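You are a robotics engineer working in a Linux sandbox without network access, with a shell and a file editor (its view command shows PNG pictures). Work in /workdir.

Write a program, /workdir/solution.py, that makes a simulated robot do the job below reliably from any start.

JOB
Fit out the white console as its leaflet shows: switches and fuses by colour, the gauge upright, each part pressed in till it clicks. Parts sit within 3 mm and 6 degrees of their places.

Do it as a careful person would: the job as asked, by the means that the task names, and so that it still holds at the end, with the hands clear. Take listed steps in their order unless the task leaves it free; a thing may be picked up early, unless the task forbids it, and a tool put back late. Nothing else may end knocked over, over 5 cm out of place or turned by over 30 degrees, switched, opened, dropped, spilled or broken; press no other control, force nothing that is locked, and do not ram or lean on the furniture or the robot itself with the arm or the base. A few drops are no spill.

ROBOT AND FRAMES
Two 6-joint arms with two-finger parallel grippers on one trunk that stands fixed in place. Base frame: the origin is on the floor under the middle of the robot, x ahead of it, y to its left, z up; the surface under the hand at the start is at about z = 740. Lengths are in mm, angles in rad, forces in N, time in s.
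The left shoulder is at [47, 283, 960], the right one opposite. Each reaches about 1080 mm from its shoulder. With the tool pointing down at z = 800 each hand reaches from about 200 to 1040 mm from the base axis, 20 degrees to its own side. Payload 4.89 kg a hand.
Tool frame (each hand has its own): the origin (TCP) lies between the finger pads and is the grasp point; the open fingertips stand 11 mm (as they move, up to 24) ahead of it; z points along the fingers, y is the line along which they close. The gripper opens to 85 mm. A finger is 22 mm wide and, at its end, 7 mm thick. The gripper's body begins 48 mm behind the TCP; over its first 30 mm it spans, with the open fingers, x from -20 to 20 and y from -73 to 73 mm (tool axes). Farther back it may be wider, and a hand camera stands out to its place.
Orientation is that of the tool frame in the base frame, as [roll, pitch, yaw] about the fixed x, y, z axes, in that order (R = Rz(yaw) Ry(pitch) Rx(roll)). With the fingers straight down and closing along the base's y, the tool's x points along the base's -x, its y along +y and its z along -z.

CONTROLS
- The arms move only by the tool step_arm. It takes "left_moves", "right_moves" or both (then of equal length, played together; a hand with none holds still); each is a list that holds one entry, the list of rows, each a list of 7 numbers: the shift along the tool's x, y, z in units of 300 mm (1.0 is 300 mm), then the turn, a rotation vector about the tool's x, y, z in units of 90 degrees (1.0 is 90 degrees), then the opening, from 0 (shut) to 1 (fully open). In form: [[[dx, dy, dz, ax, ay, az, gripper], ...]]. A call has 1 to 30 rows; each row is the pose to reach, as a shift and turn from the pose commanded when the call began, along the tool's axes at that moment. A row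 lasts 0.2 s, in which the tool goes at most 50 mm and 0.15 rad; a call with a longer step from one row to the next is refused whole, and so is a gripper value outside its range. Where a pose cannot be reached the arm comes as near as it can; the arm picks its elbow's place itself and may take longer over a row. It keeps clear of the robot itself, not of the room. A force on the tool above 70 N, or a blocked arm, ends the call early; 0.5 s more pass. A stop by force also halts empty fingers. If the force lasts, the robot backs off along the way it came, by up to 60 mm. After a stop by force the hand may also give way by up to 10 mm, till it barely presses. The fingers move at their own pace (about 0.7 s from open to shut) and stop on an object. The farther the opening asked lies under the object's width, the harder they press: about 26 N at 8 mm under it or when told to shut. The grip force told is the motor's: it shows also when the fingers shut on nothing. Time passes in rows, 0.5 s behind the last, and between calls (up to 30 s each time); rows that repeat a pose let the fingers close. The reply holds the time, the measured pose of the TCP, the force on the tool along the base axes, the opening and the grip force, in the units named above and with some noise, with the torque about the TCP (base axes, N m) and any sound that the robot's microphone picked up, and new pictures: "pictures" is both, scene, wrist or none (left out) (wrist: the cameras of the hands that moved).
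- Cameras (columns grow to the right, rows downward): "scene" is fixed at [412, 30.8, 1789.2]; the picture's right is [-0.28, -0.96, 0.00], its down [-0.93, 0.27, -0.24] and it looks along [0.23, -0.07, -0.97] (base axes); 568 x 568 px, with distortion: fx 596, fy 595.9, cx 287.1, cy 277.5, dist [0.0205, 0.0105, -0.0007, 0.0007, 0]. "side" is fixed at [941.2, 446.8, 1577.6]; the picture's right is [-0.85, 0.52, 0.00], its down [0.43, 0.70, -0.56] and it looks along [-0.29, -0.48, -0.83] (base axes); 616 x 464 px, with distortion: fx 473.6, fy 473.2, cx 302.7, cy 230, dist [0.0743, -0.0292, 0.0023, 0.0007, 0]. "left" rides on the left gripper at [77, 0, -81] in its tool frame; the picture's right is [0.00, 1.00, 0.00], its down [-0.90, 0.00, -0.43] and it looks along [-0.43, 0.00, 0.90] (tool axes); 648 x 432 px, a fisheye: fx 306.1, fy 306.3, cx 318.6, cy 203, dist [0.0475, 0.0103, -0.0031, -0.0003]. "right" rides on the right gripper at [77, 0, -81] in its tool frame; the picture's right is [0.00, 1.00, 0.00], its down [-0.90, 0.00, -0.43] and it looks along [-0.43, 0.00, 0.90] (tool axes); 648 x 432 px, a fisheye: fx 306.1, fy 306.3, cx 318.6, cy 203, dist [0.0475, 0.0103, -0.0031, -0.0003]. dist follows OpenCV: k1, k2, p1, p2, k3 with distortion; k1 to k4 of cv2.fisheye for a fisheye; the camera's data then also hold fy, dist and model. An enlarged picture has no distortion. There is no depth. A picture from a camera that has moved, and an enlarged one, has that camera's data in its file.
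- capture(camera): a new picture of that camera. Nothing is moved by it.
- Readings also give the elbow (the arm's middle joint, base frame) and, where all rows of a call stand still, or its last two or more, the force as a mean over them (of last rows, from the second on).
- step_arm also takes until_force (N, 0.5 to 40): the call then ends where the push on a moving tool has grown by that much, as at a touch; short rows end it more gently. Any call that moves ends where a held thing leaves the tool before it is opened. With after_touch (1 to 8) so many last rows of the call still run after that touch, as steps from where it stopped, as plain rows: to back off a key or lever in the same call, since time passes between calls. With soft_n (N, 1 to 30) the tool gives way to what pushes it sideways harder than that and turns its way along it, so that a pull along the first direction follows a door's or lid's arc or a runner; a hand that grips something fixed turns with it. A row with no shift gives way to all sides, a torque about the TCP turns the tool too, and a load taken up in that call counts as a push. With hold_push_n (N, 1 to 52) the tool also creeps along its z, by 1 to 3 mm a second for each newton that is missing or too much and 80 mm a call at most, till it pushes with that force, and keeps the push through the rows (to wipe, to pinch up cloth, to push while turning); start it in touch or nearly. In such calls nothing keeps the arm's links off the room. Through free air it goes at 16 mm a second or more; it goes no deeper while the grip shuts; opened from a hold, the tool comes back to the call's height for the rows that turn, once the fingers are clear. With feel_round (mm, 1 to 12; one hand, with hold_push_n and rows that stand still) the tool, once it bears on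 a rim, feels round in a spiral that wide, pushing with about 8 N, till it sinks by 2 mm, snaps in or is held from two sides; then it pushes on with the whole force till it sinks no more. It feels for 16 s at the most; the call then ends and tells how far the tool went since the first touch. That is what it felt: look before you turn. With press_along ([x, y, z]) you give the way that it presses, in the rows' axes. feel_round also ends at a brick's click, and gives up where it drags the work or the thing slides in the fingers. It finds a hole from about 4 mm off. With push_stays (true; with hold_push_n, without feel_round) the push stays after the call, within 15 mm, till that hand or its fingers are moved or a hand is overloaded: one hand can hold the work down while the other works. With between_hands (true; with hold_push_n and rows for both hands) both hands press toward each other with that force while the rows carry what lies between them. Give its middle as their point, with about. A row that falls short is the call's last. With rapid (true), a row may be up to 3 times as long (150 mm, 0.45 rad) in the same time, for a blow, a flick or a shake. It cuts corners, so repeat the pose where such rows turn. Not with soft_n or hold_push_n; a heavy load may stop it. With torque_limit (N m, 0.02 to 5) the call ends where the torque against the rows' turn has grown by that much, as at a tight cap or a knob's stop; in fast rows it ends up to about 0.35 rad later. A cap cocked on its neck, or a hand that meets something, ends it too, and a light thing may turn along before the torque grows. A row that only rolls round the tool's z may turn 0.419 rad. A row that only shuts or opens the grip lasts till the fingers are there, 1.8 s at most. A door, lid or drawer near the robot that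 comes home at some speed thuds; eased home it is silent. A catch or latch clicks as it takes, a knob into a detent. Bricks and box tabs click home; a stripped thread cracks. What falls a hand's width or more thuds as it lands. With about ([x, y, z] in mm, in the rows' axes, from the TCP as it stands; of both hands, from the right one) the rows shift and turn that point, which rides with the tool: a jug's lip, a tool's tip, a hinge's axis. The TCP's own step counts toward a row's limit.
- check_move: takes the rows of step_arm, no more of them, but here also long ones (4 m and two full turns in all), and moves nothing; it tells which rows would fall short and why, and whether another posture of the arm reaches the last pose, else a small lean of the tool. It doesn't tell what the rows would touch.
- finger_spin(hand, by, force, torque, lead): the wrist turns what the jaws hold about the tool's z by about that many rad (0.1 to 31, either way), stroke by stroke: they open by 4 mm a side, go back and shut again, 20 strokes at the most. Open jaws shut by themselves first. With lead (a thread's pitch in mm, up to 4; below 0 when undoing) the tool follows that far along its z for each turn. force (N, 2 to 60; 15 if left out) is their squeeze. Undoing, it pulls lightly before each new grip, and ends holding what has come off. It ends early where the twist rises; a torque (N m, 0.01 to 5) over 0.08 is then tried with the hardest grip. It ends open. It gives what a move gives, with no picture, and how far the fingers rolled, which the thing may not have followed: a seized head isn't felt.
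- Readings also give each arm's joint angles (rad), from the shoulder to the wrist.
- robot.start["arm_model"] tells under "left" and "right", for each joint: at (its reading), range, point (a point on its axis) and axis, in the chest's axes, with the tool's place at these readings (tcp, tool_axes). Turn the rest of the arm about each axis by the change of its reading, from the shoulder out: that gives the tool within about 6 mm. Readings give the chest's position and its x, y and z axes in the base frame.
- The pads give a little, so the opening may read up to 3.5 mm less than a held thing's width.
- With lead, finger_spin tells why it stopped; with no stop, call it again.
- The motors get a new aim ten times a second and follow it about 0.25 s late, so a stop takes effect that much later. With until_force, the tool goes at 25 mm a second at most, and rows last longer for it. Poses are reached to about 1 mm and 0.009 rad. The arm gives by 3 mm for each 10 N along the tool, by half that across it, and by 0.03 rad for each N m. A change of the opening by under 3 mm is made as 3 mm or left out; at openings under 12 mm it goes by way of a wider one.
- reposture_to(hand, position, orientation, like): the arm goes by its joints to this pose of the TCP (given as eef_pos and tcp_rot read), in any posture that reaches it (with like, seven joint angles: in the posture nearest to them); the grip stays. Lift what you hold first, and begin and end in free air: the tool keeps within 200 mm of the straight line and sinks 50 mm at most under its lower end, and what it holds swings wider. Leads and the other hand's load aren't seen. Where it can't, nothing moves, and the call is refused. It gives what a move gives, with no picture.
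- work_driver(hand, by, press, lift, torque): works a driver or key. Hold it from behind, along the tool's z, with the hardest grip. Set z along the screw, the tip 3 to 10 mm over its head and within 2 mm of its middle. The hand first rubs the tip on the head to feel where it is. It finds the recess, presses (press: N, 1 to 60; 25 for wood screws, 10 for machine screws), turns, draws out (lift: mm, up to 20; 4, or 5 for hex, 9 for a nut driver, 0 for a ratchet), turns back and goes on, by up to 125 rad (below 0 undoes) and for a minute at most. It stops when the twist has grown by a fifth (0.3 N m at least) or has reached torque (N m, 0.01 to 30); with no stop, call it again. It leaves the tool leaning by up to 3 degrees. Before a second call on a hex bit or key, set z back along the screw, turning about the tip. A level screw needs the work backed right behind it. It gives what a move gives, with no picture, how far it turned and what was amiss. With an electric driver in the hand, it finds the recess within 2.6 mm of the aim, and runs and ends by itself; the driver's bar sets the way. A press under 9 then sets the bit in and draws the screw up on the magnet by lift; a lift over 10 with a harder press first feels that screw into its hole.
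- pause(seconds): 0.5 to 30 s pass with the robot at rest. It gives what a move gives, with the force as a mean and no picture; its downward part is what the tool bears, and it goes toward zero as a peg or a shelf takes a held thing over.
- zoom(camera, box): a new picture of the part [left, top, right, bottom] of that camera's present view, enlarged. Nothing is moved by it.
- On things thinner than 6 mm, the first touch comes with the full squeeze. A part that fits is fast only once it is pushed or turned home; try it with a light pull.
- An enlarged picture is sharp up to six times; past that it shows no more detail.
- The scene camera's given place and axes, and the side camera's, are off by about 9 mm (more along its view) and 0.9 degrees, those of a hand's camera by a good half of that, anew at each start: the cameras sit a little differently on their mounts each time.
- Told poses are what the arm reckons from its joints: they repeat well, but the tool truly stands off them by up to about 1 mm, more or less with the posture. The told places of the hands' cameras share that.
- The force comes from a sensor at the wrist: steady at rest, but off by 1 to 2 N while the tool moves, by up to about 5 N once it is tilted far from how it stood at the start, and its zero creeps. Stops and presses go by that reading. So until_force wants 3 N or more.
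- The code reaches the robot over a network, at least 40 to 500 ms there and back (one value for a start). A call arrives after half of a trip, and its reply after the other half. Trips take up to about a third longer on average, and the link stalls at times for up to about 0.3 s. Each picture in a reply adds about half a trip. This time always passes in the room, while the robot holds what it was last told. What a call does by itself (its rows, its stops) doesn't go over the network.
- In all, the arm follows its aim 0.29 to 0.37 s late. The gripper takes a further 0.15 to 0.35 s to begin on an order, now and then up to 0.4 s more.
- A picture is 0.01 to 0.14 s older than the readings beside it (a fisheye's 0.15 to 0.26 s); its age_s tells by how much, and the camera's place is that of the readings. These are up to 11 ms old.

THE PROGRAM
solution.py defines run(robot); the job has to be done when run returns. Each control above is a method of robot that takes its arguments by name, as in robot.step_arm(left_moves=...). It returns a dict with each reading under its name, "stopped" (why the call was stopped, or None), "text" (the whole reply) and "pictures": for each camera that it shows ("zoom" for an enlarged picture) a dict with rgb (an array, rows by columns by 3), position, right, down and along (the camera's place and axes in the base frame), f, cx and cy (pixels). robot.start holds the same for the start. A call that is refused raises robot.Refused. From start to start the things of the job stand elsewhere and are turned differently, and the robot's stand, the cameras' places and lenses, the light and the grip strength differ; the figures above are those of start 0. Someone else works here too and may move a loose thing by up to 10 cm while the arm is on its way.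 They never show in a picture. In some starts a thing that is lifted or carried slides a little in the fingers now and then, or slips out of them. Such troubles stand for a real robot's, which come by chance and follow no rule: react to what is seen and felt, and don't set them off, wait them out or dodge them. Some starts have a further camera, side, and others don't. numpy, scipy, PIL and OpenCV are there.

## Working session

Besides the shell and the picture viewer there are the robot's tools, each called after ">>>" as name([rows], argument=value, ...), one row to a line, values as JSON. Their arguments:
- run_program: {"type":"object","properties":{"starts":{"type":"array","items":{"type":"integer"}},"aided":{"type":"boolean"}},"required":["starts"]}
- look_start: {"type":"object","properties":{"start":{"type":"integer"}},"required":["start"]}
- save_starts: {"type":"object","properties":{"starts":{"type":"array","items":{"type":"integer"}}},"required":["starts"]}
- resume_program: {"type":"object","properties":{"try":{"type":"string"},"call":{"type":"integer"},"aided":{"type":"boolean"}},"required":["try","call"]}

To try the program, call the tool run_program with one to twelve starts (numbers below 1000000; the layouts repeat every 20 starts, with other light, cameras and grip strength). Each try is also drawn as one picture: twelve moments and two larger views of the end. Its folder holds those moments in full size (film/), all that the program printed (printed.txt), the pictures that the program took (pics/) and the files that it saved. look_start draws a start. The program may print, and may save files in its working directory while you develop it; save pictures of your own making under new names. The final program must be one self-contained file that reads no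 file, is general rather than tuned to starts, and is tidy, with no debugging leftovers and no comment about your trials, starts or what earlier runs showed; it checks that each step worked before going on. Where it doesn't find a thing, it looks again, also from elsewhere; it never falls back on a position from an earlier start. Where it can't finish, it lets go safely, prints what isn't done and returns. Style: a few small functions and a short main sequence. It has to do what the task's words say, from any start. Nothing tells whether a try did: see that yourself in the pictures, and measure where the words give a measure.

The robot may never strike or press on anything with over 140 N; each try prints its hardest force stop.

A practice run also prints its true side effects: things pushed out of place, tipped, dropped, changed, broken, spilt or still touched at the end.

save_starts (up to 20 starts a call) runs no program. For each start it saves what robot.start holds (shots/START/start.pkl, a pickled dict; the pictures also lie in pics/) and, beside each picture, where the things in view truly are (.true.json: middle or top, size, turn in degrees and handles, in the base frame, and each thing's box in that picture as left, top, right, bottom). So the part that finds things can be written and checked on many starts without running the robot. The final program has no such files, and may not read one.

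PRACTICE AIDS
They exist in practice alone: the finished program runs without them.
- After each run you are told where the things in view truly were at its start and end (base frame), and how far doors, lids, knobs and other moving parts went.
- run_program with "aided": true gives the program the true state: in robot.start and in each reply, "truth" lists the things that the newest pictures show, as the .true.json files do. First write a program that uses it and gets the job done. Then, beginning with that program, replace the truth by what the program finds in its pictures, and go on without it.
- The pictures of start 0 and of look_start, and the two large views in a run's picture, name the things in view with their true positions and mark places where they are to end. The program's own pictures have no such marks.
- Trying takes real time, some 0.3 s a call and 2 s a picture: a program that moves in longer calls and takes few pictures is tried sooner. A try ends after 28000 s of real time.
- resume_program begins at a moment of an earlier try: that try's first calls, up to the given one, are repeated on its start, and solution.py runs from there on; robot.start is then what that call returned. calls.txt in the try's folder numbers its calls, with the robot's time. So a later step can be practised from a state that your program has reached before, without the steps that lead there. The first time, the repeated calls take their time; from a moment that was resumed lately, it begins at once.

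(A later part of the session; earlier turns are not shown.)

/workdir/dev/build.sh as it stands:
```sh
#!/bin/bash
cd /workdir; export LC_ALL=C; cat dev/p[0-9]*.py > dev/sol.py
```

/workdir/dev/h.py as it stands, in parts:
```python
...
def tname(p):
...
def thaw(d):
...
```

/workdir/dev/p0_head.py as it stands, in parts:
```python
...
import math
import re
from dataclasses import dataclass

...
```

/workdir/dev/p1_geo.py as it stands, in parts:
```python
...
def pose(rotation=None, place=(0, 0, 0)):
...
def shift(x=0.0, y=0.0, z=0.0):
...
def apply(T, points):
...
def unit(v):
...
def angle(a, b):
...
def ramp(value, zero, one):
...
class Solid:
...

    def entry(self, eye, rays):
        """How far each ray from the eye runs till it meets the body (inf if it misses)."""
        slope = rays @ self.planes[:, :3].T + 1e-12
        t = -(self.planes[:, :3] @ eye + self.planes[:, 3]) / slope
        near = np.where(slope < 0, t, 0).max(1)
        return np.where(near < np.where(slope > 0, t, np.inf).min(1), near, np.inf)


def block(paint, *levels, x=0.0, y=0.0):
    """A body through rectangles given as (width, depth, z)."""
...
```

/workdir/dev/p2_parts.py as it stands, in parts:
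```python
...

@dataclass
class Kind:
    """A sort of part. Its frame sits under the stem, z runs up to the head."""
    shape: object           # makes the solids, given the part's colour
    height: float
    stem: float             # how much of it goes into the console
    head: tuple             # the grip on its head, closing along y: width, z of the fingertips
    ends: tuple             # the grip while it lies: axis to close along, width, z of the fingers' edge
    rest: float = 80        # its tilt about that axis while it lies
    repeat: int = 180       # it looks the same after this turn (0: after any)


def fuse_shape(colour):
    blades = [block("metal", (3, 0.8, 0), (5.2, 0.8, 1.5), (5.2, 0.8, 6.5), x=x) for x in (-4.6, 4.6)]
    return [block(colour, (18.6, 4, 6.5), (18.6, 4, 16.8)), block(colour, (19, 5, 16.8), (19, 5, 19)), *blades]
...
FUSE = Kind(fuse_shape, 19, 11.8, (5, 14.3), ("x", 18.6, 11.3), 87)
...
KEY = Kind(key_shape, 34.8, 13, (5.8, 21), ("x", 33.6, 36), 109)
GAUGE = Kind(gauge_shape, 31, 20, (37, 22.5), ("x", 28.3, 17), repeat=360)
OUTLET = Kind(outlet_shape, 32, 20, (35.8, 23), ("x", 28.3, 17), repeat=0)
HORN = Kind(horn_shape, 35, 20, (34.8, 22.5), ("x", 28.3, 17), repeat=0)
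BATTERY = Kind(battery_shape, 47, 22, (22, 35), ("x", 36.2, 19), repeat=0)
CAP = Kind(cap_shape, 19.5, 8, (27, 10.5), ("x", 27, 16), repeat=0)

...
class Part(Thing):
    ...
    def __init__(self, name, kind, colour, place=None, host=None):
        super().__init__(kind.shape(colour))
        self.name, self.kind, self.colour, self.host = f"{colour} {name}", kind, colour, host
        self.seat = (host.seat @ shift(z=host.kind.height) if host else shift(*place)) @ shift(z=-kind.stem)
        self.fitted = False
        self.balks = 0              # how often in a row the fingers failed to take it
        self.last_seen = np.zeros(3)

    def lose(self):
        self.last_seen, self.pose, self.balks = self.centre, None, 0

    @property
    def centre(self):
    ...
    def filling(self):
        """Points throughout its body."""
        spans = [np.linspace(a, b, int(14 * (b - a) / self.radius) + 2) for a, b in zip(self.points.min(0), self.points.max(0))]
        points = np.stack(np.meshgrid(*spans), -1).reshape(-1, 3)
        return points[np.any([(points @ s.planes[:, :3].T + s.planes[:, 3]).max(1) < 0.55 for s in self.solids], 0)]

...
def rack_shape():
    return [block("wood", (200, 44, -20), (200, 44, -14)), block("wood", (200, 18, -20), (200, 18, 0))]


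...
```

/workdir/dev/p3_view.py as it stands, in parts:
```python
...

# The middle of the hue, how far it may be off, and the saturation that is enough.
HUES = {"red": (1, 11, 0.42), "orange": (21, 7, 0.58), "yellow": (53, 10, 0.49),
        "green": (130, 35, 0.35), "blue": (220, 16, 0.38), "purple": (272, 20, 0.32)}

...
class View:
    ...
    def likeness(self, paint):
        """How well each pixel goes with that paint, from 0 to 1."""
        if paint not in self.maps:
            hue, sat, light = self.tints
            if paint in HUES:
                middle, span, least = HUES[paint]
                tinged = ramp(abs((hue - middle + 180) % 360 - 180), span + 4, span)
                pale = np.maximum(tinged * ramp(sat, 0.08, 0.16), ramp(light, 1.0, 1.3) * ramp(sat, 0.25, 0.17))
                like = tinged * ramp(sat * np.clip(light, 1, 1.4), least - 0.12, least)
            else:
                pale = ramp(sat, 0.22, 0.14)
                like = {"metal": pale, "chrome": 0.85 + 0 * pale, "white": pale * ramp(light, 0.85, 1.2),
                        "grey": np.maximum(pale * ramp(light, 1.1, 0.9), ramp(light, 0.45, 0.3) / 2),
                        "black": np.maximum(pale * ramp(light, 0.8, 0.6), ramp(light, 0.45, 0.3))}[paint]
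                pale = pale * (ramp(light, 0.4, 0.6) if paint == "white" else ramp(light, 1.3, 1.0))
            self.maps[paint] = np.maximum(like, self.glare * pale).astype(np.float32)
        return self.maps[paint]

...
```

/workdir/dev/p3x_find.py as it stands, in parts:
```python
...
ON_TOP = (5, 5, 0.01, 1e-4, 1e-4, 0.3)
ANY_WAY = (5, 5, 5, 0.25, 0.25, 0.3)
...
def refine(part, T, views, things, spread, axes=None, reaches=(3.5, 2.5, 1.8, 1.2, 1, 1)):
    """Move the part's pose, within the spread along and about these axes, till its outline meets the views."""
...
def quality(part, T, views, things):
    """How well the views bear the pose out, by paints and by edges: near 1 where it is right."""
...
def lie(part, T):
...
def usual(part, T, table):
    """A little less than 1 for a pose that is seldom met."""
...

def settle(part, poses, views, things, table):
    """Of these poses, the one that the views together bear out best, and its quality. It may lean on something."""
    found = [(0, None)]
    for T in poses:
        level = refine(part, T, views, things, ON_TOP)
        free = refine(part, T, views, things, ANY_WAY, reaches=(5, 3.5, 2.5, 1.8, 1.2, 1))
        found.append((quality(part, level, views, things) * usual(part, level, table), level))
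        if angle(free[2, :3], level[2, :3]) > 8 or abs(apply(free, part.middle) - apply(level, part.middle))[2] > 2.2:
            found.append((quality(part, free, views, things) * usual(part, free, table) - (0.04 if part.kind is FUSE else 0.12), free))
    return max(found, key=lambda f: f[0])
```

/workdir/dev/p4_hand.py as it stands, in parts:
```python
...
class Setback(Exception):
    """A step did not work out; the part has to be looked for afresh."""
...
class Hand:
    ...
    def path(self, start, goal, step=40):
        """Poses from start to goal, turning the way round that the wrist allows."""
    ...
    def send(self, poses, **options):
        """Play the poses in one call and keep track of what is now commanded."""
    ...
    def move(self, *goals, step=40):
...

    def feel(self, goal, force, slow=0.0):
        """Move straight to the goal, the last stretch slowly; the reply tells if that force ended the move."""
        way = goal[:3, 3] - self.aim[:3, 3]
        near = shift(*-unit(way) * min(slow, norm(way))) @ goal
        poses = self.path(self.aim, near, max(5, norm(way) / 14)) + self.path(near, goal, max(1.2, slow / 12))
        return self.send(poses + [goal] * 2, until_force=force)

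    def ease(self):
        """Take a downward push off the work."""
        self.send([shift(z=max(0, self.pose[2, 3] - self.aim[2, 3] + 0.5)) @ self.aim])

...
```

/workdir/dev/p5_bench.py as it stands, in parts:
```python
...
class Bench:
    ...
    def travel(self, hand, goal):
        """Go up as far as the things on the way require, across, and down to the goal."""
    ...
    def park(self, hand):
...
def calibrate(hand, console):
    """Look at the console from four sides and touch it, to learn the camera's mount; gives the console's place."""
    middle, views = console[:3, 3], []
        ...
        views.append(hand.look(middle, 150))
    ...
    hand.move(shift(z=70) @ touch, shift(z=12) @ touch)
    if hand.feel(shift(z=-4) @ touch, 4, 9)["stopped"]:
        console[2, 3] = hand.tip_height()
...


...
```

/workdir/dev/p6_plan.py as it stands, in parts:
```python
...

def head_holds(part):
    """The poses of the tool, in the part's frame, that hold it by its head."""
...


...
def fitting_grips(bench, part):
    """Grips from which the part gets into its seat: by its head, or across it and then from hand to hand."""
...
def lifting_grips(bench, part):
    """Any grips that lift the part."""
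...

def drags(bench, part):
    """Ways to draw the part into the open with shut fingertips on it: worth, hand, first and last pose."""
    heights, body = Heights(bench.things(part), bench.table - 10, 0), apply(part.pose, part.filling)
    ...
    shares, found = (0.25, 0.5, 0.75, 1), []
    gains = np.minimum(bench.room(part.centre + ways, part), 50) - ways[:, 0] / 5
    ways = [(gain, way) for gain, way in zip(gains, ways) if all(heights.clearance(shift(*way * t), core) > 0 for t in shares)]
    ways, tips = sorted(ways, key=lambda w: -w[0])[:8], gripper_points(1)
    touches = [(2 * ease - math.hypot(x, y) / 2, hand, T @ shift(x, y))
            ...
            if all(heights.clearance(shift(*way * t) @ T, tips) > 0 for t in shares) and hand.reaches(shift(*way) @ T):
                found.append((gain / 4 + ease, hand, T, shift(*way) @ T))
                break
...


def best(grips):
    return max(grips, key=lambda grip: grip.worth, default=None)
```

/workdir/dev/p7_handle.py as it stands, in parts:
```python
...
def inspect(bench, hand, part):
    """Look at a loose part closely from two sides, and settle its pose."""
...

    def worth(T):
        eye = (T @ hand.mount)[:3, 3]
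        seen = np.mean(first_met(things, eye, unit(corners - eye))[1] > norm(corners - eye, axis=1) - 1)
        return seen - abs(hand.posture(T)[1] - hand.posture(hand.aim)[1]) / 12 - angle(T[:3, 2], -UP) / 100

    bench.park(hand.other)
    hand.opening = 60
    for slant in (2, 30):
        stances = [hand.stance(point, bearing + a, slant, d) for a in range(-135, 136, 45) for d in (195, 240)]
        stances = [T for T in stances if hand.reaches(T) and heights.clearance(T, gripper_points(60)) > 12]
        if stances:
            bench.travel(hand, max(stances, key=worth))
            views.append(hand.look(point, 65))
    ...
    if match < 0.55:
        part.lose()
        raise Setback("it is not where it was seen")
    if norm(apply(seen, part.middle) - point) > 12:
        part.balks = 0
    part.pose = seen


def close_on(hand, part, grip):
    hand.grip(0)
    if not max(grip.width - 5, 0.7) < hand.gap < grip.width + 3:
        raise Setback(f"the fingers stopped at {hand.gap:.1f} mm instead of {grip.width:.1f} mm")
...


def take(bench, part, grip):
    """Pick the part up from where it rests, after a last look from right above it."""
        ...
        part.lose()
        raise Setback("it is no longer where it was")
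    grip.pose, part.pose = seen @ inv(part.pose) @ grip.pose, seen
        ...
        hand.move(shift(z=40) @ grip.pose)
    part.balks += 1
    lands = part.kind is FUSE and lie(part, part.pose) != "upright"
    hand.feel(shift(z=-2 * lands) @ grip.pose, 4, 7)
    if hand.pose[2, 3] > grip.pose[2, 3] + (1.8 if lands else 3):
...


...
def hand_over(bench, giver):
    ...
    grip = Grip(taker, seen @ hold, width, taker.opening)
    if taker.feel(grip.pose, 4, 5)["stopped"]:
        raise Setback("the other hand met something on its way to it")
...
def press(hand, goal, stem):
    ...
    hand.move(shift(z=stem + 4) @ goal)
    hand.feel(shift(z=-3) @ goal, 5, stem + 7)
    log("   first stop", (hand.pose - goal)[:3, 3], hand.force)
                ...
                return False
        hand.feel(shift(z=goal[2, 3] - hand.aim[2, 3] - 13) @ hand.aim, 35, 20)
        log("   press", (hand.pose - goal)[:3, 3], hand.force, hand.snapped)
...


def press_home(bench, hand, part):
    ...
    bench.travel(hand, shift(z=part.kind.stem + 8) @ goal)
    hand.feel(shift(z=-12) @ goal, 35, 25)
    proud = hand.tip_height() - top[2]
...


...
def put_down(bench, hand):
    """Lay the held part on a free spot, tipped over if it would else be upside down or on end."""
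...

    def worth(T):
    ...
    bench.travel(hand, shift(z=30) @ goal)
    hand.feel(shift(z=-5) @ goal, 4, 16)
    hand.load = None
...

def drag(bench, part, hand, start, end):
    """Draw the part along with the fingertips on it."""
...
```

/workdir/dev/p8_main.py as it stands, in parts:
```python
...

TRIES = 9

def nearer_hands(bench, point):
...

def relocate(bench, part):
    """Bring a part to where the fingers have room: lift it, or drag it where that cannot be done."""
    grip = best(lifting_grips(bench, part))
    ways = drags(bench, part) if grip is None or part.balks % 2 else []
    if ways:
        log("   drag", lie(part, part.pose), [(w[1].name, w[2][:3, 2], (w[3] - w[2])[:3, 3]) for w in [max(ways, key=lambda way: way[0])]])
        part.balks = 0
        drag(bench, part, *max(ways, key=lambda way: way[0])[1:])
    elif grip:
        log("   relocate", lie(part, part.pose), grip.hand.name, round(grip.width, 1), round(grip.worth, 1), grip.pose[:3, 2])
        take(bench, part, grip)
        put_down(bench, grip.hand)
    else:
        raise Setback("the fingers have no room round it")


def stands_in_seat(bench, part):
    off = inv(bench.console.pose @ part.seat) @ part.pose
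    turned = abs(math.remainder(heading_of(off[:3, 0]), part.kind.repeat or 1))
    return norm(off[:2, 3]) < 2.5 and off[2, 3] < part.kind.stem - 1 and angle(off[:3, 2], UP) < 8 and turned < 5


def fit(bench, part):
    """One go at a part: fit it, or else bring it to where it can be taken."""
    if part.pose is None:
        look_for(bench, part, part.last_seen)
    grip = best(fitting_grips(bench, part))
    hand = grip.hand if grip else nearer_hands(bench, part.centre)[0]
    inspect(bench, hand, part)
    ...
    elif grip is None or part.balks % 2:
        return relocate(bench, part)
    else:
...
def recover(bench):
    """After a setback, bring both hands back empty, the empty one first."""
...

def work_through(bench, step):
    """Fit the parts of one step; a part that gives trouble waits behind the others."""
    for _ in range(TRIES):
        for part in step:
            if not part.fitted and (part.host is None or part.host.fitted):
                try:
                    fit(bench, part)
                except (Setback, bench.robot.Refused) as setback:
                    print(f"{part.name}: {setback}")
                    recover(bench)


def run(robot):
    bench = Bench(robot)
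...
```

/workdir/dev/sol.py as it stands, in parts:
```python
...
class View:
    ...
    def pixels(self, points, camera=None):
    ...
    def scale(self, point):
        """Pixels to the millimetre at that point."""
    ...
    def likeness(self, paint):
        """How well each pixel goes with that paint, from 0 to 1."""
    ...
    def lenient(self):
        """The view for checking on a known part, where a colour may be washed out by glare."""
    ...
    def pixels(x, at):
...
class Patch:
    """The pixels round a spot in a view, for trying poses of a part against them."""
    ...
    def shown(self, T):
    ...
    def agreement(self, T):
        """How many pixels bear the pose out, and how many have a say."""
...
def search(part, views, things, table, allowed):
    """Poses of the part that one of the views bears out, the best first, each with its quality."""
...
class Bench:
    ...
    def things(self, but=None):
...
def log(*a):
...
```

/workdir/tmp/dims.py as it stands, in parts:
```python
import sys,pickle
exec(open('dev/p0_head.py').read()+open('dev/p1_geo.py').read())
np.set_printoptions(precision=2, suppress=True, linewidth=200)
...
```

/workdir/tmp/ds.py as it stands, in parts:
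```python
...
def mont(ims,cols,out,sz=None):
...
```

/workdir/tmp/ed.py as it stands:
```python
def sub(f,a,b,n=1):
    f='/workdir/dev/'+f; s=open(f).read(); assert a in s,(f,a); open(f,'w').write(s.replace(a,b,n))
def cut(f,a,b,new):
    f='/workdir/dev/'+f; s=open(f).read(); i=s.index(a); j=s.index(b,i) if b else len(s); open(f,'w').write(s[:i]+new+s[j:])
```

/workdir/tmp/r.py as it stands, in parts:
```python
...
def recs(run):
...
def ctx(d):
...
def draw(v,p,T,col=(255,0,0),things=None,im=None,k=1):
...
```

View /workdir/tmp/ins.png

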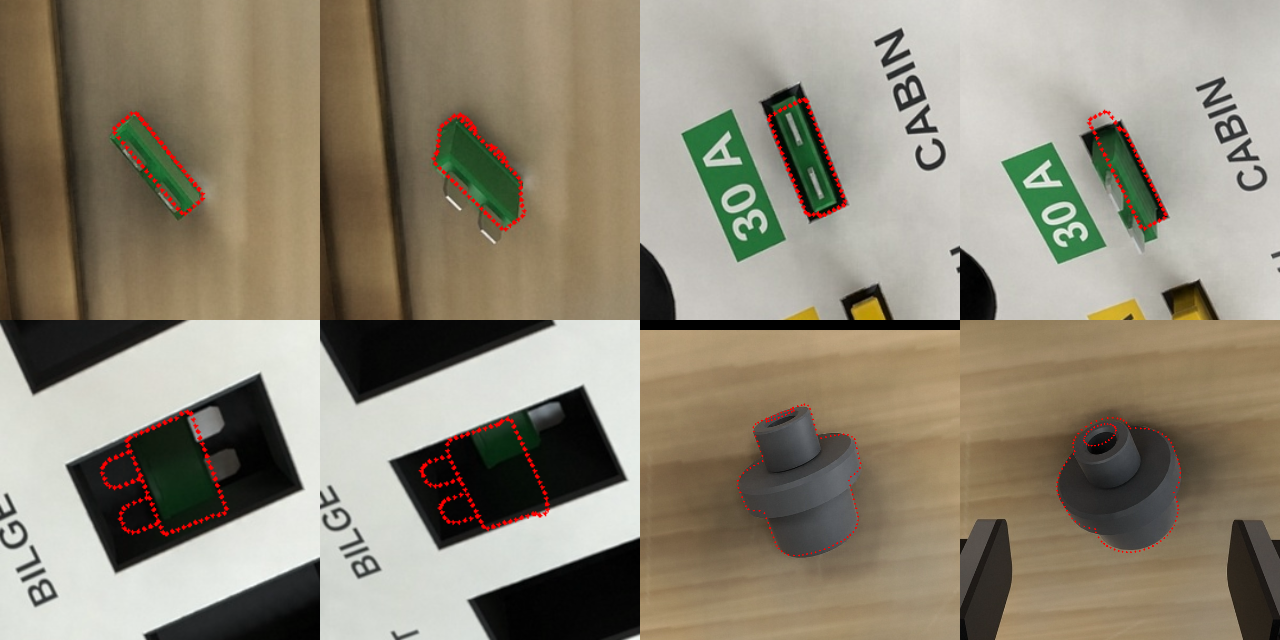

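```bash
cd /workdir/tmp && cat > e.py <<'E'
from ed import *
sub('p0_head.py','import re\n','import random\nimport re\n')
sub('p1_geo.py','''    def entry(self, eye, rays):''','''    def depth(self, points):
        """How deep each point lies in the body (below zero outside)."""
        return -(points @ self.planes[:, :3].T + self.planes[:, 3]).max(1)

    def entry(self, eye, rays):''')
sub('p2_parts.py','[(points @ s.planes[:, :3].T + s.planes[:, 3]).max(1) < 0.55 for s in self.solids]','[solid.depth(points) > -0.55 for solid in self.solids]')
sub('p2_parts.py','    rest: float = 80        #','    rest: float             #')
sub('p2_parts.py','17), repeat=360)','17), 76, repeat=360)')
sub('p2_parts.py','(35.8, 23), ("x", 28.3, 17), repeat','(35.8, 23), ("x", 28.3, 17), 78, repeat')
sub('p2_parts.py','(34.8, 22.5), ("x", 28.3, 17), repeat','(34.8, 22.5), ("x", 28.3, 17), 80, repeat')
sub('p2_parts.py','36.2, 19), repeat','36.2, 19), 73, repeat')
sub('p2_parts.py','27, 16), repeat','27, 16), 90, repeat')
sub('p2_parts.py','''        self.balks = 0              # how often in a row the fingers failed to take it
''','''        self.balks = 0              # how many goes in a row have left it where it was
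''')
sub('p2_parts.py','''    def lose(self):
        self.last_seen, self.pose, self.balks = self.centre, None, 0

''','')
sub('p2_parts.py','''block("wood", (200, 18, -20), (200, 18, 0))]''','''block("wood", (200, 18, -20), (200, 18, 0)),
            *(block("black", (21, 6, -1), (21, 6, 0.1), x=x) for x in range(-80, 81, 40))]''')
sub('p3x_find.py','''def settle(part''','''def sunk(part, T, things, table):
    """How deep the part would reach into the table, or into a fixture beside its holes."""
    points = apply(T, part.points)
    depths = [table - points[:, 2]]
    for thing in things:
        if any(thing.paints == "wood"):
            local = apply(inv(thing.pose), points)
            in_hole = np.any([s.depth(local * (1, 1, 0)) > -2 for s in thing.solids if s.paint == "black"], 0)
            depths += [s.depth(local) * ~in_hole for s in thing.solids if s.paint != "any"]
    return np.max(depths)


def settle(part''')
cut('p3x_find.py','''    found = [(0, None)]
''',None,'''    def worth(T):
        return quality(part, T, views, things) * usual(part, T, table) * ramp(sunk(part, T, things, table), 5, 2.5)

    found = []
    for T in poses:
        level = refine(part, T, views, things, ON_TOP)
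        free = refine(part, T, views, things, ANY_WAY, reaches=(5, 3.5, 2.5, 1.8, 1.2, 1))
        found.append((worth(level), level))
        if angle(free[2, :3], level[2, :3]) > 8 or abs(apply(free, part.middle) - apply(level, part.middle))[2] > 2.2:
            found.append((worth(free) - (0.04 if part.kind is FUSE else 0.12), free))
    return max(found, key=lambda f: f[0])
''')
cut('p4_hand.py','    def feel(self','    def ease(','''    def push(self, goal, force, slow):
        """Move straight to the goal, the last stretch slowly; tells whether that force ended the move."""
        way = goal[:3, 3] - self.aim[:3, 3]
        near = shift(*-unit(way) * min(slow, norm(way))) @ goal
        poses = self.path(self.aim, near, max(5, norm(way) / 14)) + self.path(near, goal, max(1.2, slow / 12))
        return bool(self.send(poses + [goal] * 2, until_force=force)["stopped"])

    def feel(self, goal, slow):
        """Move gently to the goal; tells whether something was met, that is, twice at one place."""
        for _ in range(8):
            before = self.pose
            if not self.push(goal, 4, slow):
                return False
            if norm((self.pose - before)[:3, 3]) < 1.5:
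                break
        return True

''')
sub('p5_bench.py','hand.feel(shift(z=-4) @ touch, 4, 9)["stopped"]','hand.feel(shift(z=-4) @ touch, 9)')
sub('p7_handle.py','hand.feel(shift(z=-2 * lands) @ grip.pose, 4, 7)','hand.feel(shift(z=-2 * lands) @ grip.pose, 7)')
sub('p7_handle.py','taker.feel(grip.pose, 4, 5)["stopped"]','taker.feel(grip.pose, 5)')
sub('p7_handle.py','hand.feel(shift(z=-3) @ goal, 5, stem + 7)','hand.push(shift(z=-3) @ goal, 5, stem + 7)')
sub('p7_handle.py','hand.feel(shift(z=goal[2, 3] - hand.aim','hand.push(shift(z=goal[2, 3] - hand.aim')
sub('p7_handle.py','hand.feel(shift(z=-12) @ goal, 35, 25)','hand.push(shift(z=-12) @ goal, 35, 25)')
sub('p7_handle.py','hand.feel(shift(z=-5) @ goal, 4, 16)','hand.feel(shift(z=-5) @ goal, 16)')
sub('p7_handle.py','''        part.lose()
        raise Setback("it is not where it was seen")
    if norm(apply(seen, part.middle) - point) > 12:
        part.balks = 0
    part.pose = seen
''','''        part.pose, part.last_seen = None, point
        raise Setback("it is not where it was seen")
    part.pose = seen
    part.balks = part.balks + 1 if norm(part.centre - part.last_seen) < 8 else 0
    part.last_seen = part.centre
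''')
sub('p7_handle.py','''        part.lose()
        raise Setback("it is no longer''','''        raise Setback("it is no longer''')
sub('p7_handle.py','    part.balks += 1\n','')
sub('p7_handle.py','''    close_on(hand, part, grip)
    part.balks = 0
''','''    close_on(hand, part, grip)
''')
cut('p7_handle.py','def drag(bench',None,'''def drag(bench, part, stroke):
    """Draw the part along with the fingertips on it."""
    hand = stroke.hand
    bench.park(hand.other)
    hand.opening = 0
    bench.travel(hand, shift(z=20) @ stroke.start)
    hand.feel(shift(z=-6) @ stroke.start, 14)
    end = shift(*stroke.way) @ hand.aim
    hand.send([hand.aim] * 3 + hand.path(hand.aim, end, 4) + [end] * 2, hold_push_n=4 + min(part.balks, 4))
    part.pose = shift(*(hand.pose - stroke.start)[:2, 3]) @ part.pose
    hand.move(shift(z=40) @ hand.aim)
''')
sub('p6_plan.py','''def head_holds''','''@dataclass
class Stroke:
    hand: Hand
    start: np.ndarray
    way: np.ndarray
    worth: float


def best(options, part):
    """The option of most worth; where the part has balked, chance has a say, so as to try something else."""
    return max(options, key=lambda option: option.worth + random.gauss(0, part.balks), default=None)


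def head_holds''')
cut('p6_plan.py','''

def best(grips)''',None,'')
sub('p6_plan.py','''def drags(bench, part):
    """Ways to draw the part into the open with shut fingertips on it: worth, hand, first and last pose."""''','''def strokes(bench, part):
    """Ways to draw the part into the open with shut fingertips on it."""''')
sub('p6_plan.py','''- ways[:, 0] / 5
''','''- ways[:, 0] / 5
    gains += np.random.normal(0, 4 * part.balks, len(ways))
''')
sub('p6_plan.py','found.append((gain / 4 + ease, hand, T, shift(*way) @ T))','found.append(Stroke(hand, T, way, gain / 4 + ease))')
cut('p8_main.py','def relocate(','def stands_in_seat','''def relocate(bench, part):
    """Bring a part to where the fingers have room: lift it, or else drag it. Tells whether there was a way."""
    grip = best(lifting_grips(bench, part), part)
    stroke = best(strokes(bench, part), part) if grip is None or part.balks % 2 else None
    if stroke:
        log("   drag", lie(part, part.pose), stroke.hand.name, stroke.start[:3, 2], stroke.way)
        drag(bench, part, stroke)
    elif grip:
        log("   relocate", lie(part, part.pose), grip.hand.name, round(grip.width, 1), round(grip.worth, 1), grip.pose[:3, 2])
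        take(bench, part, grip)
        put_down(bench, grip.hand)
    return bool(stroke or grip)


def make_room(bench, part):
    """Move the part into the open, or else a loose part that is in its way."""
    near = [p for p in bench.parts if not p.fitted and p.pose is not None and norm(p.centre - part.centre) < 70]
    for other in sorted(near, key=lambda p: norm(p.centre - part.centre)):
        if other is not part:
            inspect(bench, nearer_hands(bench, other.centre)[0], other)
        if relocate(bench, other):
            return
    raise Setback("the fingers have no room round it")


''')
sub('p8_main.py','''    grip = best(fitting_grips(bench, part))
    hand =''','''    grip = best(fitting_grips(bench, part), part)
    hand =''')
sub('p8_main.py','''    grip = best(fitting_grips(bench, part))
    if stands''','''    grip = best(fitting_grips(bench, part), part)
    if stands''')
sub('p8_main.py','return relocate(bench, part)','return make_room(bench, part)')
cut('p8_main.py','def work_through','def run(','''def work_through(bench, step):
    """Fit the parts of one step; a part that keeps giving trouble waits behind the others."""
    for _, part, _ in itertools.product(range(ROUNDS), step, range(GOES)):
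        if not part.fitted and (part.host is None or part.host.fitted):
            try:
                fit(bench, part)
            except (Setback, bench.robot.Refused) as setback:
                print(f"{part.name}: {setback}")
                recover(bench)


''')
sub('p8_main.py','TRIES = 9','ROUNDS, GOES = 3, 4')
E
python e.py && ../dev/build.sh && python ins.py 017_start45:196 017_start45:260 017_start45:635 | grep -v found; cat f2.py | head -40
```

```text
truth ([849.0, 251.0, 749.0], 180, 128.0)
  settle 0.0 [870.89 276.01 746.18] 95
  settle 0.69 [848.95 250.96 749.7 ] 180
  settle 0.69 [848.95 250.96 749.7 ] 180
  settle 0.46 [849.57 252.76 749.7 ] 0
  settle 0.42 [850.2  255.71 749.7 ] 0
truth ([738.0, -14.0, 786.0], 180, 90.0)
  settle 0.69 [739.08 -15.36 772.53] 14
  settle 0.5 [737.09 -14.46 789.83] 0
  settle 0.56 [736.79 -15.53 789.83] 180
  settle 0.73 [739.21 -13.21 772.57] 15
  settle 0.48 [735.01 -20.85 789.83] 0
truth ([781.0, -401.0, 763.0], 73, 81.0)
  settle 0.74 [ 780.64 -400.53  764.1 ] 80
  settle 0.87 [ 781.49 -400.34  763.6 ] 73
  settle 0.87 [ 781.49 -400.34  763.6 ] 73
  settle 0.53 [ 780.54 -399.89  763.75] 0
  settle 0.53 [ 781.69 -400.45  763.75] 180
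exec(open('tmp/ob.py').read().split("if __name__")[0])
import time
def rack_pattern(x,y): return ~((abs((x+20)%40-20)<10.5)&(abs(y)<3)),(abs(x)<98)&(abs(y)<8)
def corner_pattern(x,y): return (x>0)&(y>0),(abs(y)<20)&(x>-30)
def fixtures(d):
    K=d['H']['left'].console; v=d['survey']
    a,R=best_match(v[0],K@shift(z=-20),np.arange(-560,-60,1.5),np.arange(-150,330,1.5),rack_pattern,102,range(-30,31,2))
    b,L=best_match(v[1],K@shift(z=-40),np.arange(-450,150,2.),np.arange(-20,400,2.),corner_pattern,150,range(-8,9,2))
    return [Thing(console_shape(),K),Thing(rack_shape(),R),Thing(leaflet_shape(),L@shift(210))],(a,b,untwist(inv(K)@R)[[0,1,5]],untwist(inv(K)@L)[[0,1,5]])
if __name__=='__main__':
  for s in map(int,sys.argv[1:]):
    d=load(s);t0=time.time();F,info=fixtures(d);print(s,info,time.time()-t0)
    P=sum(leaflet_steps(),[]);table=F[0].pose[2,3]-40
    order=sorted(P,key=lambda p:(p.kind is FUSE,p.colour in('white','grey','black'),p.colour=='black',-p.radius))
    things=list(F)
    K=F[0].pose
    def allowed(p):
        x,y,_=apply(inv(K),p); return -440<x<500 and abs(y)<340
    out=[]
    for p in order:
        t0=time.time();t=d['T'][tname(p)];c=np.array(t['centre'])
        G=search(p,d['survey'],things,table,allowed);t1=time.time()
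        fq,fT=max([g for g in G if norm(apply(g[1],p.middle)-c)>20],key=lambda g:g[0],default=(0,np.eye(4)))
        q,T=G[0] if G else (0,np.eye(4))
        e=apply(T,p.middle)-c
        if q<.7 or fq>q-.25 or norm(e)>4 or abs(angle(T[:3,2],UP)-t['tilt'])>5: print(f"   {p.name:20s} {q:.2f} false {fq:.2f} {apply(inv(K)@fT,p.middle).round()} err {e} tilt {angle(T[:3,2],UP):.0f}/{t['tilt']} {t1-t0:.1f}s")
        if G:p.pose=T;things.append(p)
    for p in order:
        t0=time.time();t=d['T'][tname(p)];c=np.array(t['centre'])
        V=[v for v in d['close'] if v.name==tname(p)];oth=[x for x in things if x is not p];table=V[0].hand.console[2,3]-40
        G=search(p,V,oth,table,allowed);q,T=settle(p,[g[1] for g in G[:4]],V,oth,table)
        if T is None: print('   CLOSE',p.name,'none');continue
        e=apply(T,p.middle)-c
        if q<.75 or norm(e)>2 or abs(angle(T[:3,2],UP)-t['tilt'])>3 or p.kind is FUSE and t['tilt']!=87: print(f"   CLOSE {p.name:20s} {q:.2f} err {e} tilt {angle(T[:3,2],UP):.0f}/{t['tilt']} roll {90-angle(T[:3,0],UP):.0f} {time.time()-t0:.1f}s")
```

View /workdir/runs/017_start46/film.png

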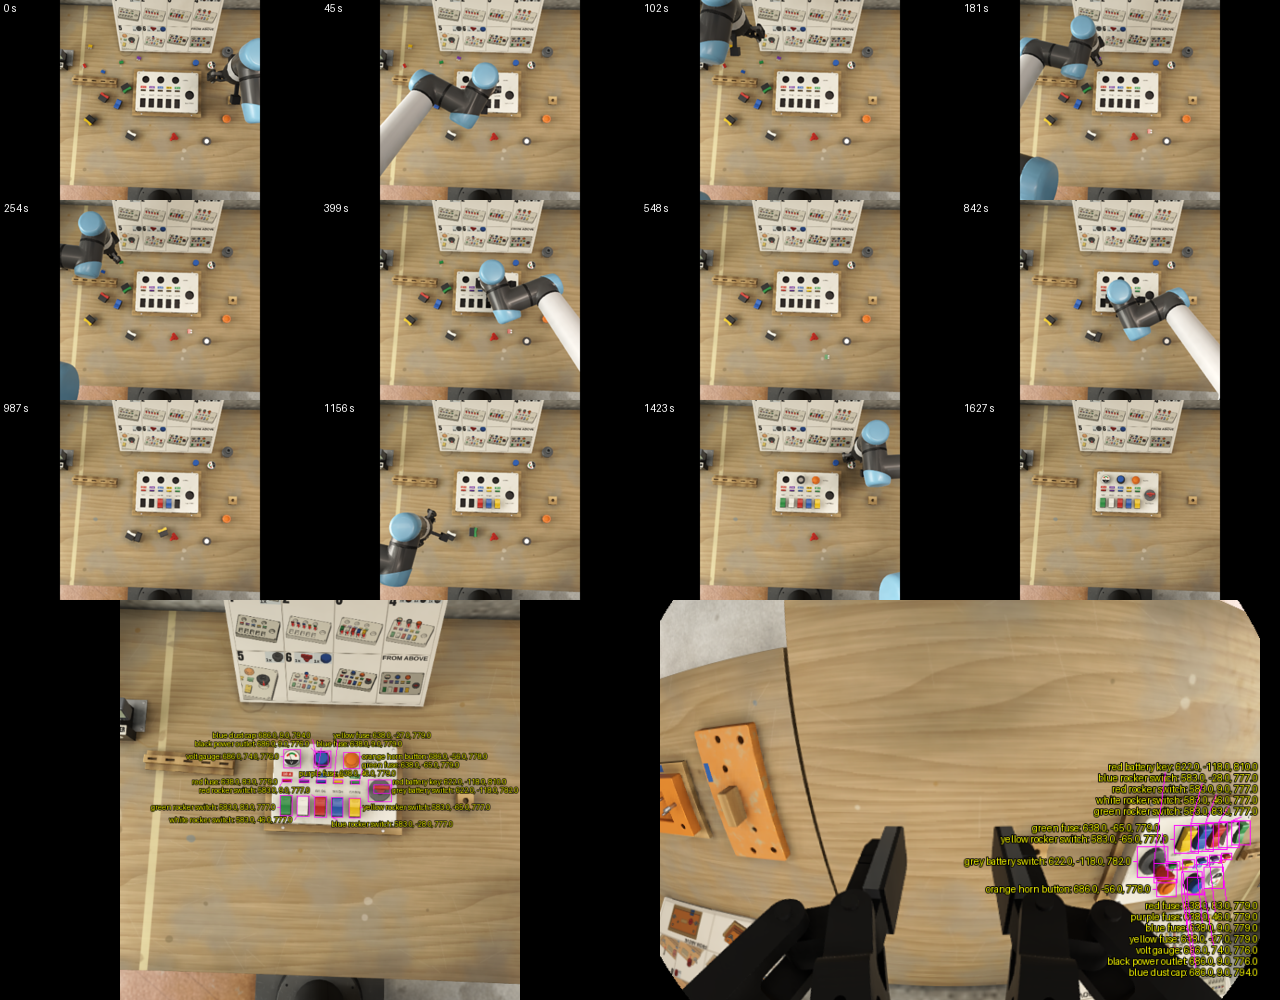

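```bash
cd /workdir/tmp && cat > ins2.py <<'E'
from r import *
for run in sys.argv[2:]:
    R=[d for d in recs(run) if d['fn']=='inspect' and sys.argv[1] in d['part']]; k=0;cnt=0
    while k<len(R):
        G=[R[k]]+([R[k+1]] if k+1<len(R) and R[k+1]['n']-R[k]['n']<=3 and R[k+1]['part']==R[k]['part'] else []); k+=len(G)
        b,p,_=ctx(G[0]); t=G[-1]['truth'].get(tname(p))
        if not t or norm(p.centre-t['centre'])>45: continue
        views=[thaw(d['view']) for d in G]; things=b.things(p)
        found=search(p,views,things,b.table,b.within)
        q,S=settle(p,[p.pose]+[T for _,T in found[:4]],[v.lenient() for v in views],things,b.table); cnt+=1
        e=apply(S,p.middle)-t['centre']; s=sunk(p,S,things,b.table)
        if q<.75 or norm(e)>2.5 or abs(angle(S[:3,2],UP)-t['tilt'])>5 or s>1.5: print(run,G[-1]['n'],p.name,round(q,2),'err',e,'tilt',round(angle(S[:3,2],UP)),t['tilt'],'sunk',round(s,1),flush=True)
    print(run,cnt)
E
(OMP_NUM_THREADS=1 python ins2.py fuse 013_start23 013_start31 013_start32 013_start34 013_start35 013_start38 > o1.txt 2>&1 &  OMP_NUM_THREADS=1 python ins2.py fuse 017_start44 017_start45 017_start46 017_start47 017_start48 > o2.txt 2>&1; wait); cat o1.txt o2.txt
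```

```text
013_start23 8
013_start31 208 yellow fuse 0.61 err [-1.   -1.05  1.1 ] tilt 0 0 sunk 0.0
013_start31 6
013_start32 94 blue fuse 0.72 err [0.67 1.23 0.5 ] tilt 180 180 sunk 0.0
013_start32 256 yellow fuse 0.58 err [-0.37  1.   -0.09] tilt 0 1 sunk -0.4
013_start32 275 yellow fuse 0.69 err [-1.12  2.35 -0.47] tilt 8 1 sunk 0.0
013_start32 10
013_start34 7
013_start35 14
013_start38 66 purple fuse 0.67 err [-0.25 -0.21  1.  ] tilt 180 180 sunk -0.0
013_start38 91 yellow fuse 0.91 err [-0.19  0.37  2.73] tilt 94 107 sunk -1.3
013_start38 8
017_start44 8
017_start45 196 green fuse 0.69 err [-0.05 -0.04  0.7 ] tilt 180 180 sunk 0.0
017_start45 260 green fuse 0.73 err [  1.21   0.79 -13.43] tilt 15 180 sunk -0.0
017_start45 270 green fuse 0.81 err [  1.8    0.11 -12.81] tilt 20 180 sunk -0.0
017_start45 279 green fuse 0.77 err [  2.09   0.89 -12.81] tilt 20 180 sunk -0.0
017_start45 289 green fuse 0.76 err [  1.95   0.88 -12.81] tilt 20 180 sunk -0.0
017_start45 298 green fuse 0.77 err [  2.1    0.89 -12.81] tilt 20 180 sunk -0.0
017_start45 306 green fuse 0.78 err [  1.88   0.68 -12.81] tilt 20 180 sunk -0.0
017_start45 314 green fuse 0.77 err [  1.88   0.82 -12.81] tilt 20 180 sunk -0.0
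017_start45 16
017_start46 8
017_start47 9
017_start48 157 green fuse 0.94 err [ 1.02 -0.17  0.44] tilt 7 0 sunk -0.0
017_start48 13
```

```bash
cd /workdir/tmp && cat > a4.py <<'E'
from r import *
ims=[]
for run,ns in (('013_start32',(254,256,214)),('013_start31',(206,208)),('017_start47',(219,))):
  for d in recs(run):
    if d['n'] in ns:
        b,p,v=ctx(d); v=v.lenient(); S=refine(p,p.pose,[v],b.things(p),ON_TOP if d['fn']=='inspect' else IN_HAND)
        c=v.pixels(apply(S,p.middle)).astype(int); r=int(v.scale(apply(S,p.middle))*p.radius*1.5)
        cr=lambda im: cv2.resize(np.pad(im,((r,r),(r,r),(0,0)))[c[1]:c[1]+2*r,c[0]:c[0]+2*r],(220,220))
        P=Patch(p,v,v.pixels(apply(S,p.middle)),v.scale(apply(S,p.middle)),b.things(p)); i=P.shown(S); px=P.pixels[(i==0)|(i==1)].round().astype(int)
        print(d['n'],d['fn'],quality(p,S,[v],b.things(p)),P.agreement(S),[np.percentile(t[px[:,1],px[:,0]],(10,50,90)) for t in v.tints])
        ims+=[cr(np.clip(v.rgb,0,255).astype(np.uint8)),cr(draw(v,p,S)),cr(np.repeat((v.likeness('yellow')*255).astype(np.uint8)[...,None],3,2))]
mont(ims,6,'a4.png')
E
python a4.py
```

```text
214 insert 0.4177080521262393 (np.float32(96.5777), np.int64(202)) [array([38.06, 41.12, 43.66]), array([0.41, 0.51, 0.8 ]), array([0.46, 0.7 , 1.24])]
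254 inspect 0.9677460148550301 (np.float32(216.0), np.int64(216)) [array([46.26, 47.21, 48.21]), array([0.57, 0.65, 0.77]), array([1.48, 1.58, 1.65])]
256 inspect 0.3640879580805238 (np.float32(205.29483), np.int64(389)) [array([38.11, 42.75, 47.51]), array([0.64, 0.87, 0.9 ]), array([0.81, 1.02, 1.53])]
206 inspect 0.966971520461645 (np.float32(211.0), np.int64(211)) [array([47.59, 49.71, 51.48]), array([0.56, 0.78, 0.88]), array([1.4 , 1.55, 1.6 ])]
208 inspect 0.4134988149983729 (np.float32(204.89943), np.int64(389)) [array([38.28, 40.85, 49.52]), array([0.63, 0.85, 0.9 ]), array([0.67, 0.77, 1.54])]
219 hand_over 0.24810772920414292 (np.float32(185.28241), np.int64(511)) [array([ 31.29,  34.86, 232.54]), array([0.04, 0.23, 0.81]), array([0.44, 1.47, 1.61])]
```

View /workdir/tmp/a4.png

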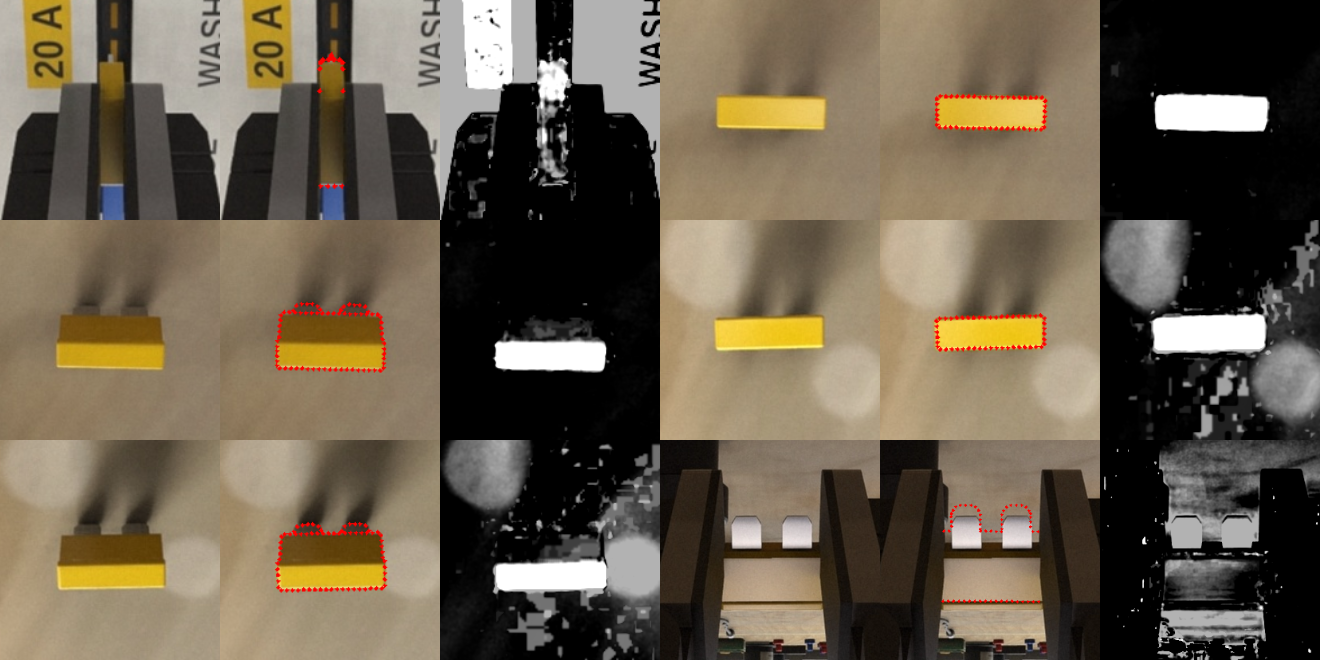

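```bash
cd /workdir/tmp && cat > e.py <<'E'
from ed import *
sub('p3_view.py','''# The middle of the hue, how far it may be off, and the saturation that is enough.
HUES = {"red": (1, 11, 0.42), "orange": (21, 7, 0.58), "yellow": (53, 10, 0.49),
        "green": (130, 35, 0.35), "blue": (220, 16, 0.38), "purple": (272, 20, 0.32)}''','''# The shades of each colour: the middle of the hue, how far it may be off, and the saturation that is enough.
HUES = {"red": [(1, 11, 0.42)], "orange": [(21, 7, 0.58)], "yellow": [(53, 10, 0.49), (45, 7, 0.78)],
        "green": [(130, 35, 0.35)], "blue": [(220, 16, 0.38)], "purple": [(272, 20, 0.32)]}''')
cut('p3_view.py','''                middle, span, least = HUES[paint]''','''            else:
                pale = ramp(sat, 0.22''','''                like, pale = 0, ramp(light, 1.0, 1.3) * ramp(sat, 0.25, 0.17)
                for middle, span, least in HUES[paint]:
                    tinged = ramp(abs((hue - middle + 180) % 360 - 180), span + 4, span)
                    like = np.maximum(like, tinged * ramp(sat * np.clip(light, 1, 1.4), least - 0.12, least))
                    pale = np.maximum(pale, tinged * ramp(sat, 0.08, 0.16)) if least < 0.6 else pale
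''')
E
python e.py && ../dev/build.sh && python a4.py; cd ..; cat tmp/f2.py | head -3; (OMP_NUM_THREADS=1 python tmp/f2.py 21 23 25 26 27 29 > tmp/o1.txt 2>&1 &  OMP_NUM_THREADS=1 python tmp/f2.py 31 32 34 35 37 38 > tmp/o2.txt 2>&1; wait); cat tmp/o1.txt tmp/o2.txt | cut -c1-150 | grep -v "^[0-9]"
```

```text
214 insert 0.42945741246025143 (np.float32(99.40231), np.int64(202)) [array([37.78, 41.12, 43.68]), array([0.41, 0.51, 0.8 ]), array([0.46, 0.7 , 1.23])]
254 inspect 0.9677460148550301 (np.float32(216.0), np.int64(216)) [array([46.26, 47.21, 48.21]), array([0.57, 0.65, 0.77]), array([1.48, 1.58, 1.65])]
256 inspect 0.7592297226892836 (np.float32(337.07635), np.int64(389)) [array([38.55, 43.94, 47.59]), array([0.58, 0.87, 0.9 ]), array([0.81, 1.14, 1.52])]
206 inspect 0.966971520461645 (np.float32(211.0), np.int64(211)) [array([47.59, 49.71, 51.48]), array([0.56, 0.78, 0.88]), array([1.4 , 1.55, 1.6 ])]
208 inspect 0.733170184412737 (np.float32(325.05215), np.int64(388)) [array([38.3 , 42.39, 49.51]), array([0.55, 0.85, 0.9 ]), array([0.67, 0.85, 1.54])]
219 hand_over 0.29720733686763273 (np.float32(207.18665), np.int64(507)) [array([31.1 , 34.65, 40.25]), array([0.18, 0.23, 0.75]), array([0.46, 1.44, 1.6 ])]
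exec(open('tmp/ob.py').read().split("if __name__")[0])
import time
def rack_pattern(x,y): return ~((abs((x+20)%40-20)<10.5)&(abs(y)<3)),(abs(x)<98)&(abs(y)<8)
   yellow fuse          0.93 false 0.72 [-220.  192.  -30.] err [-0.12  0.53 -0.27] tilt 87/87 1.1s
   green fuse           0.93 false 0.00 [ -22. -630. -770.] err [ 0.39 -0.59 -3.27] tilt 87/76 1.0s
   CLOSE green fuse           0.93 err [0.57 0.03 0.09] tilt 71/76 roll -13 1.9s
   yellow fuse          0.79 false 0.00 [ 138. -628. -771.] err [-0.49  2.5  -4.64] tilt 87/106 0.7s
   CLOSE blue fuse            0.95 err [0.53 0.88 0.08] tilt 0/0 roll 0 2.4s
   CLOSE yellow fuse          0.92 err [0.17 0.49 0.79] tilt 104/106 roll -13 2.5s
   green fuse           0.91 false 0.00 [  32. -729. -770.] err [-0.    1.28 -4.62] tilt 87/93 0.4s
   CLOSE green fuse           0.92 err [-0.07  1.31 -0.91] tilt 95/93 roll 18 2.0s
   yellow fuse          0.85 false 0.73 [-152.  227.  -30.] err [1.27 1.15 0.91] tilt 87/87 1.1s
   red rocker           0.63 false 0.00 [ 136. -629. -762.] err [-0.03 -0.35 -0.27] tilt 0/0 0.9s
   red fuse             0.74 false 0.00 [ 136. -629. -770.] err [-0.46 -4.22  5.13] tilt 0/73 0.4s
   CLOSE red fuse             0.92 err [ 0.78 -0.18 -0.79] tilt 72/73 roll -10 2.6s
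   CLOSE blue fuse            0.96 err [ 0.07  0.52 -0.65] tilt 0/0 roll 0 2.8s
   CLOSE red fuse             0.96 err [ 0.63 -1.86  0.61] tilt 87/87 roll 0 1.9s
   blue fuse            0.60 false 0.00 [ -18. -679. -771.] err [1.29 1.71 0.87] tilt 180/180 0.7s
   CLOSE blue fuse            0.82 err [0.69 0.67 0.87] tilt 180/180 roll -0 2.3s
   red fuse             0.88 false 0.29 [ -1. -38.   2.] err [-0.2   0.56 -2.47] tilt 87/106 2.8s
   yellow fuse          0.76 false 0.28 [-87. -61.  10.] err [-0.2  -2.05  7.8 ] tilt 0/0 2.7s
   CLOSE red fuse             0.92 err [ 0.33 -0.07  1.21] tilt 109/106 roll 1 2.3s
   CLOSE blue fuse            0.95 err [-0.07 -0.28 -0.28] tilt 0/0 roll -0 2.6s
   CLOSE yellow fuse          0.98 err [ 0.49  0.08 -0.3 ] tilt 0/0 roll -0 3.3s
   white gauge          0.82 false 0.59 [ 99. 160. -24.] err [ 0.08 -1.15  0.64] tilt 0/0 5.1s
   yellow fuse          0.90 false 0.00 [ -15. -678. -771.] err [-0.8   0.22 -3.12] tilt 87/104 1.8s
   CLOSE red fuse             0.96 err [ 0.4  -0.84 -0.62] tilt 0/0 roll 0 2.5s
   CLOSE yellow fuse          0.94 err [-0.38 -0.68 -0.84] tilt 100/104 roll 1 1.8s
   purple fuse          0.54 false 0.00 [ -15. -729. -771.] err [-1.04 -0.3   0.89] tilt 90/180 1.1s
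   yellow fuse          0.91 false 0.67 [-156.  182.  -31.] err [-0.76  1.2  -2.45] tilt 87/107 1.3s
   CLOSE red fuse             0.92 err [0.14 0.17 0.15] tilt 0/0 roll 0 2.7s
   CLOSE purple fuse          0.73 err [-0.02 -0.22  0.89] tilt 180/180 roll -0 2.5s
   CLOSE yellow fuse          0.90 err [ 0.49 -0.36 -2.45] tilt 87/107 roll -0 1.9s
```

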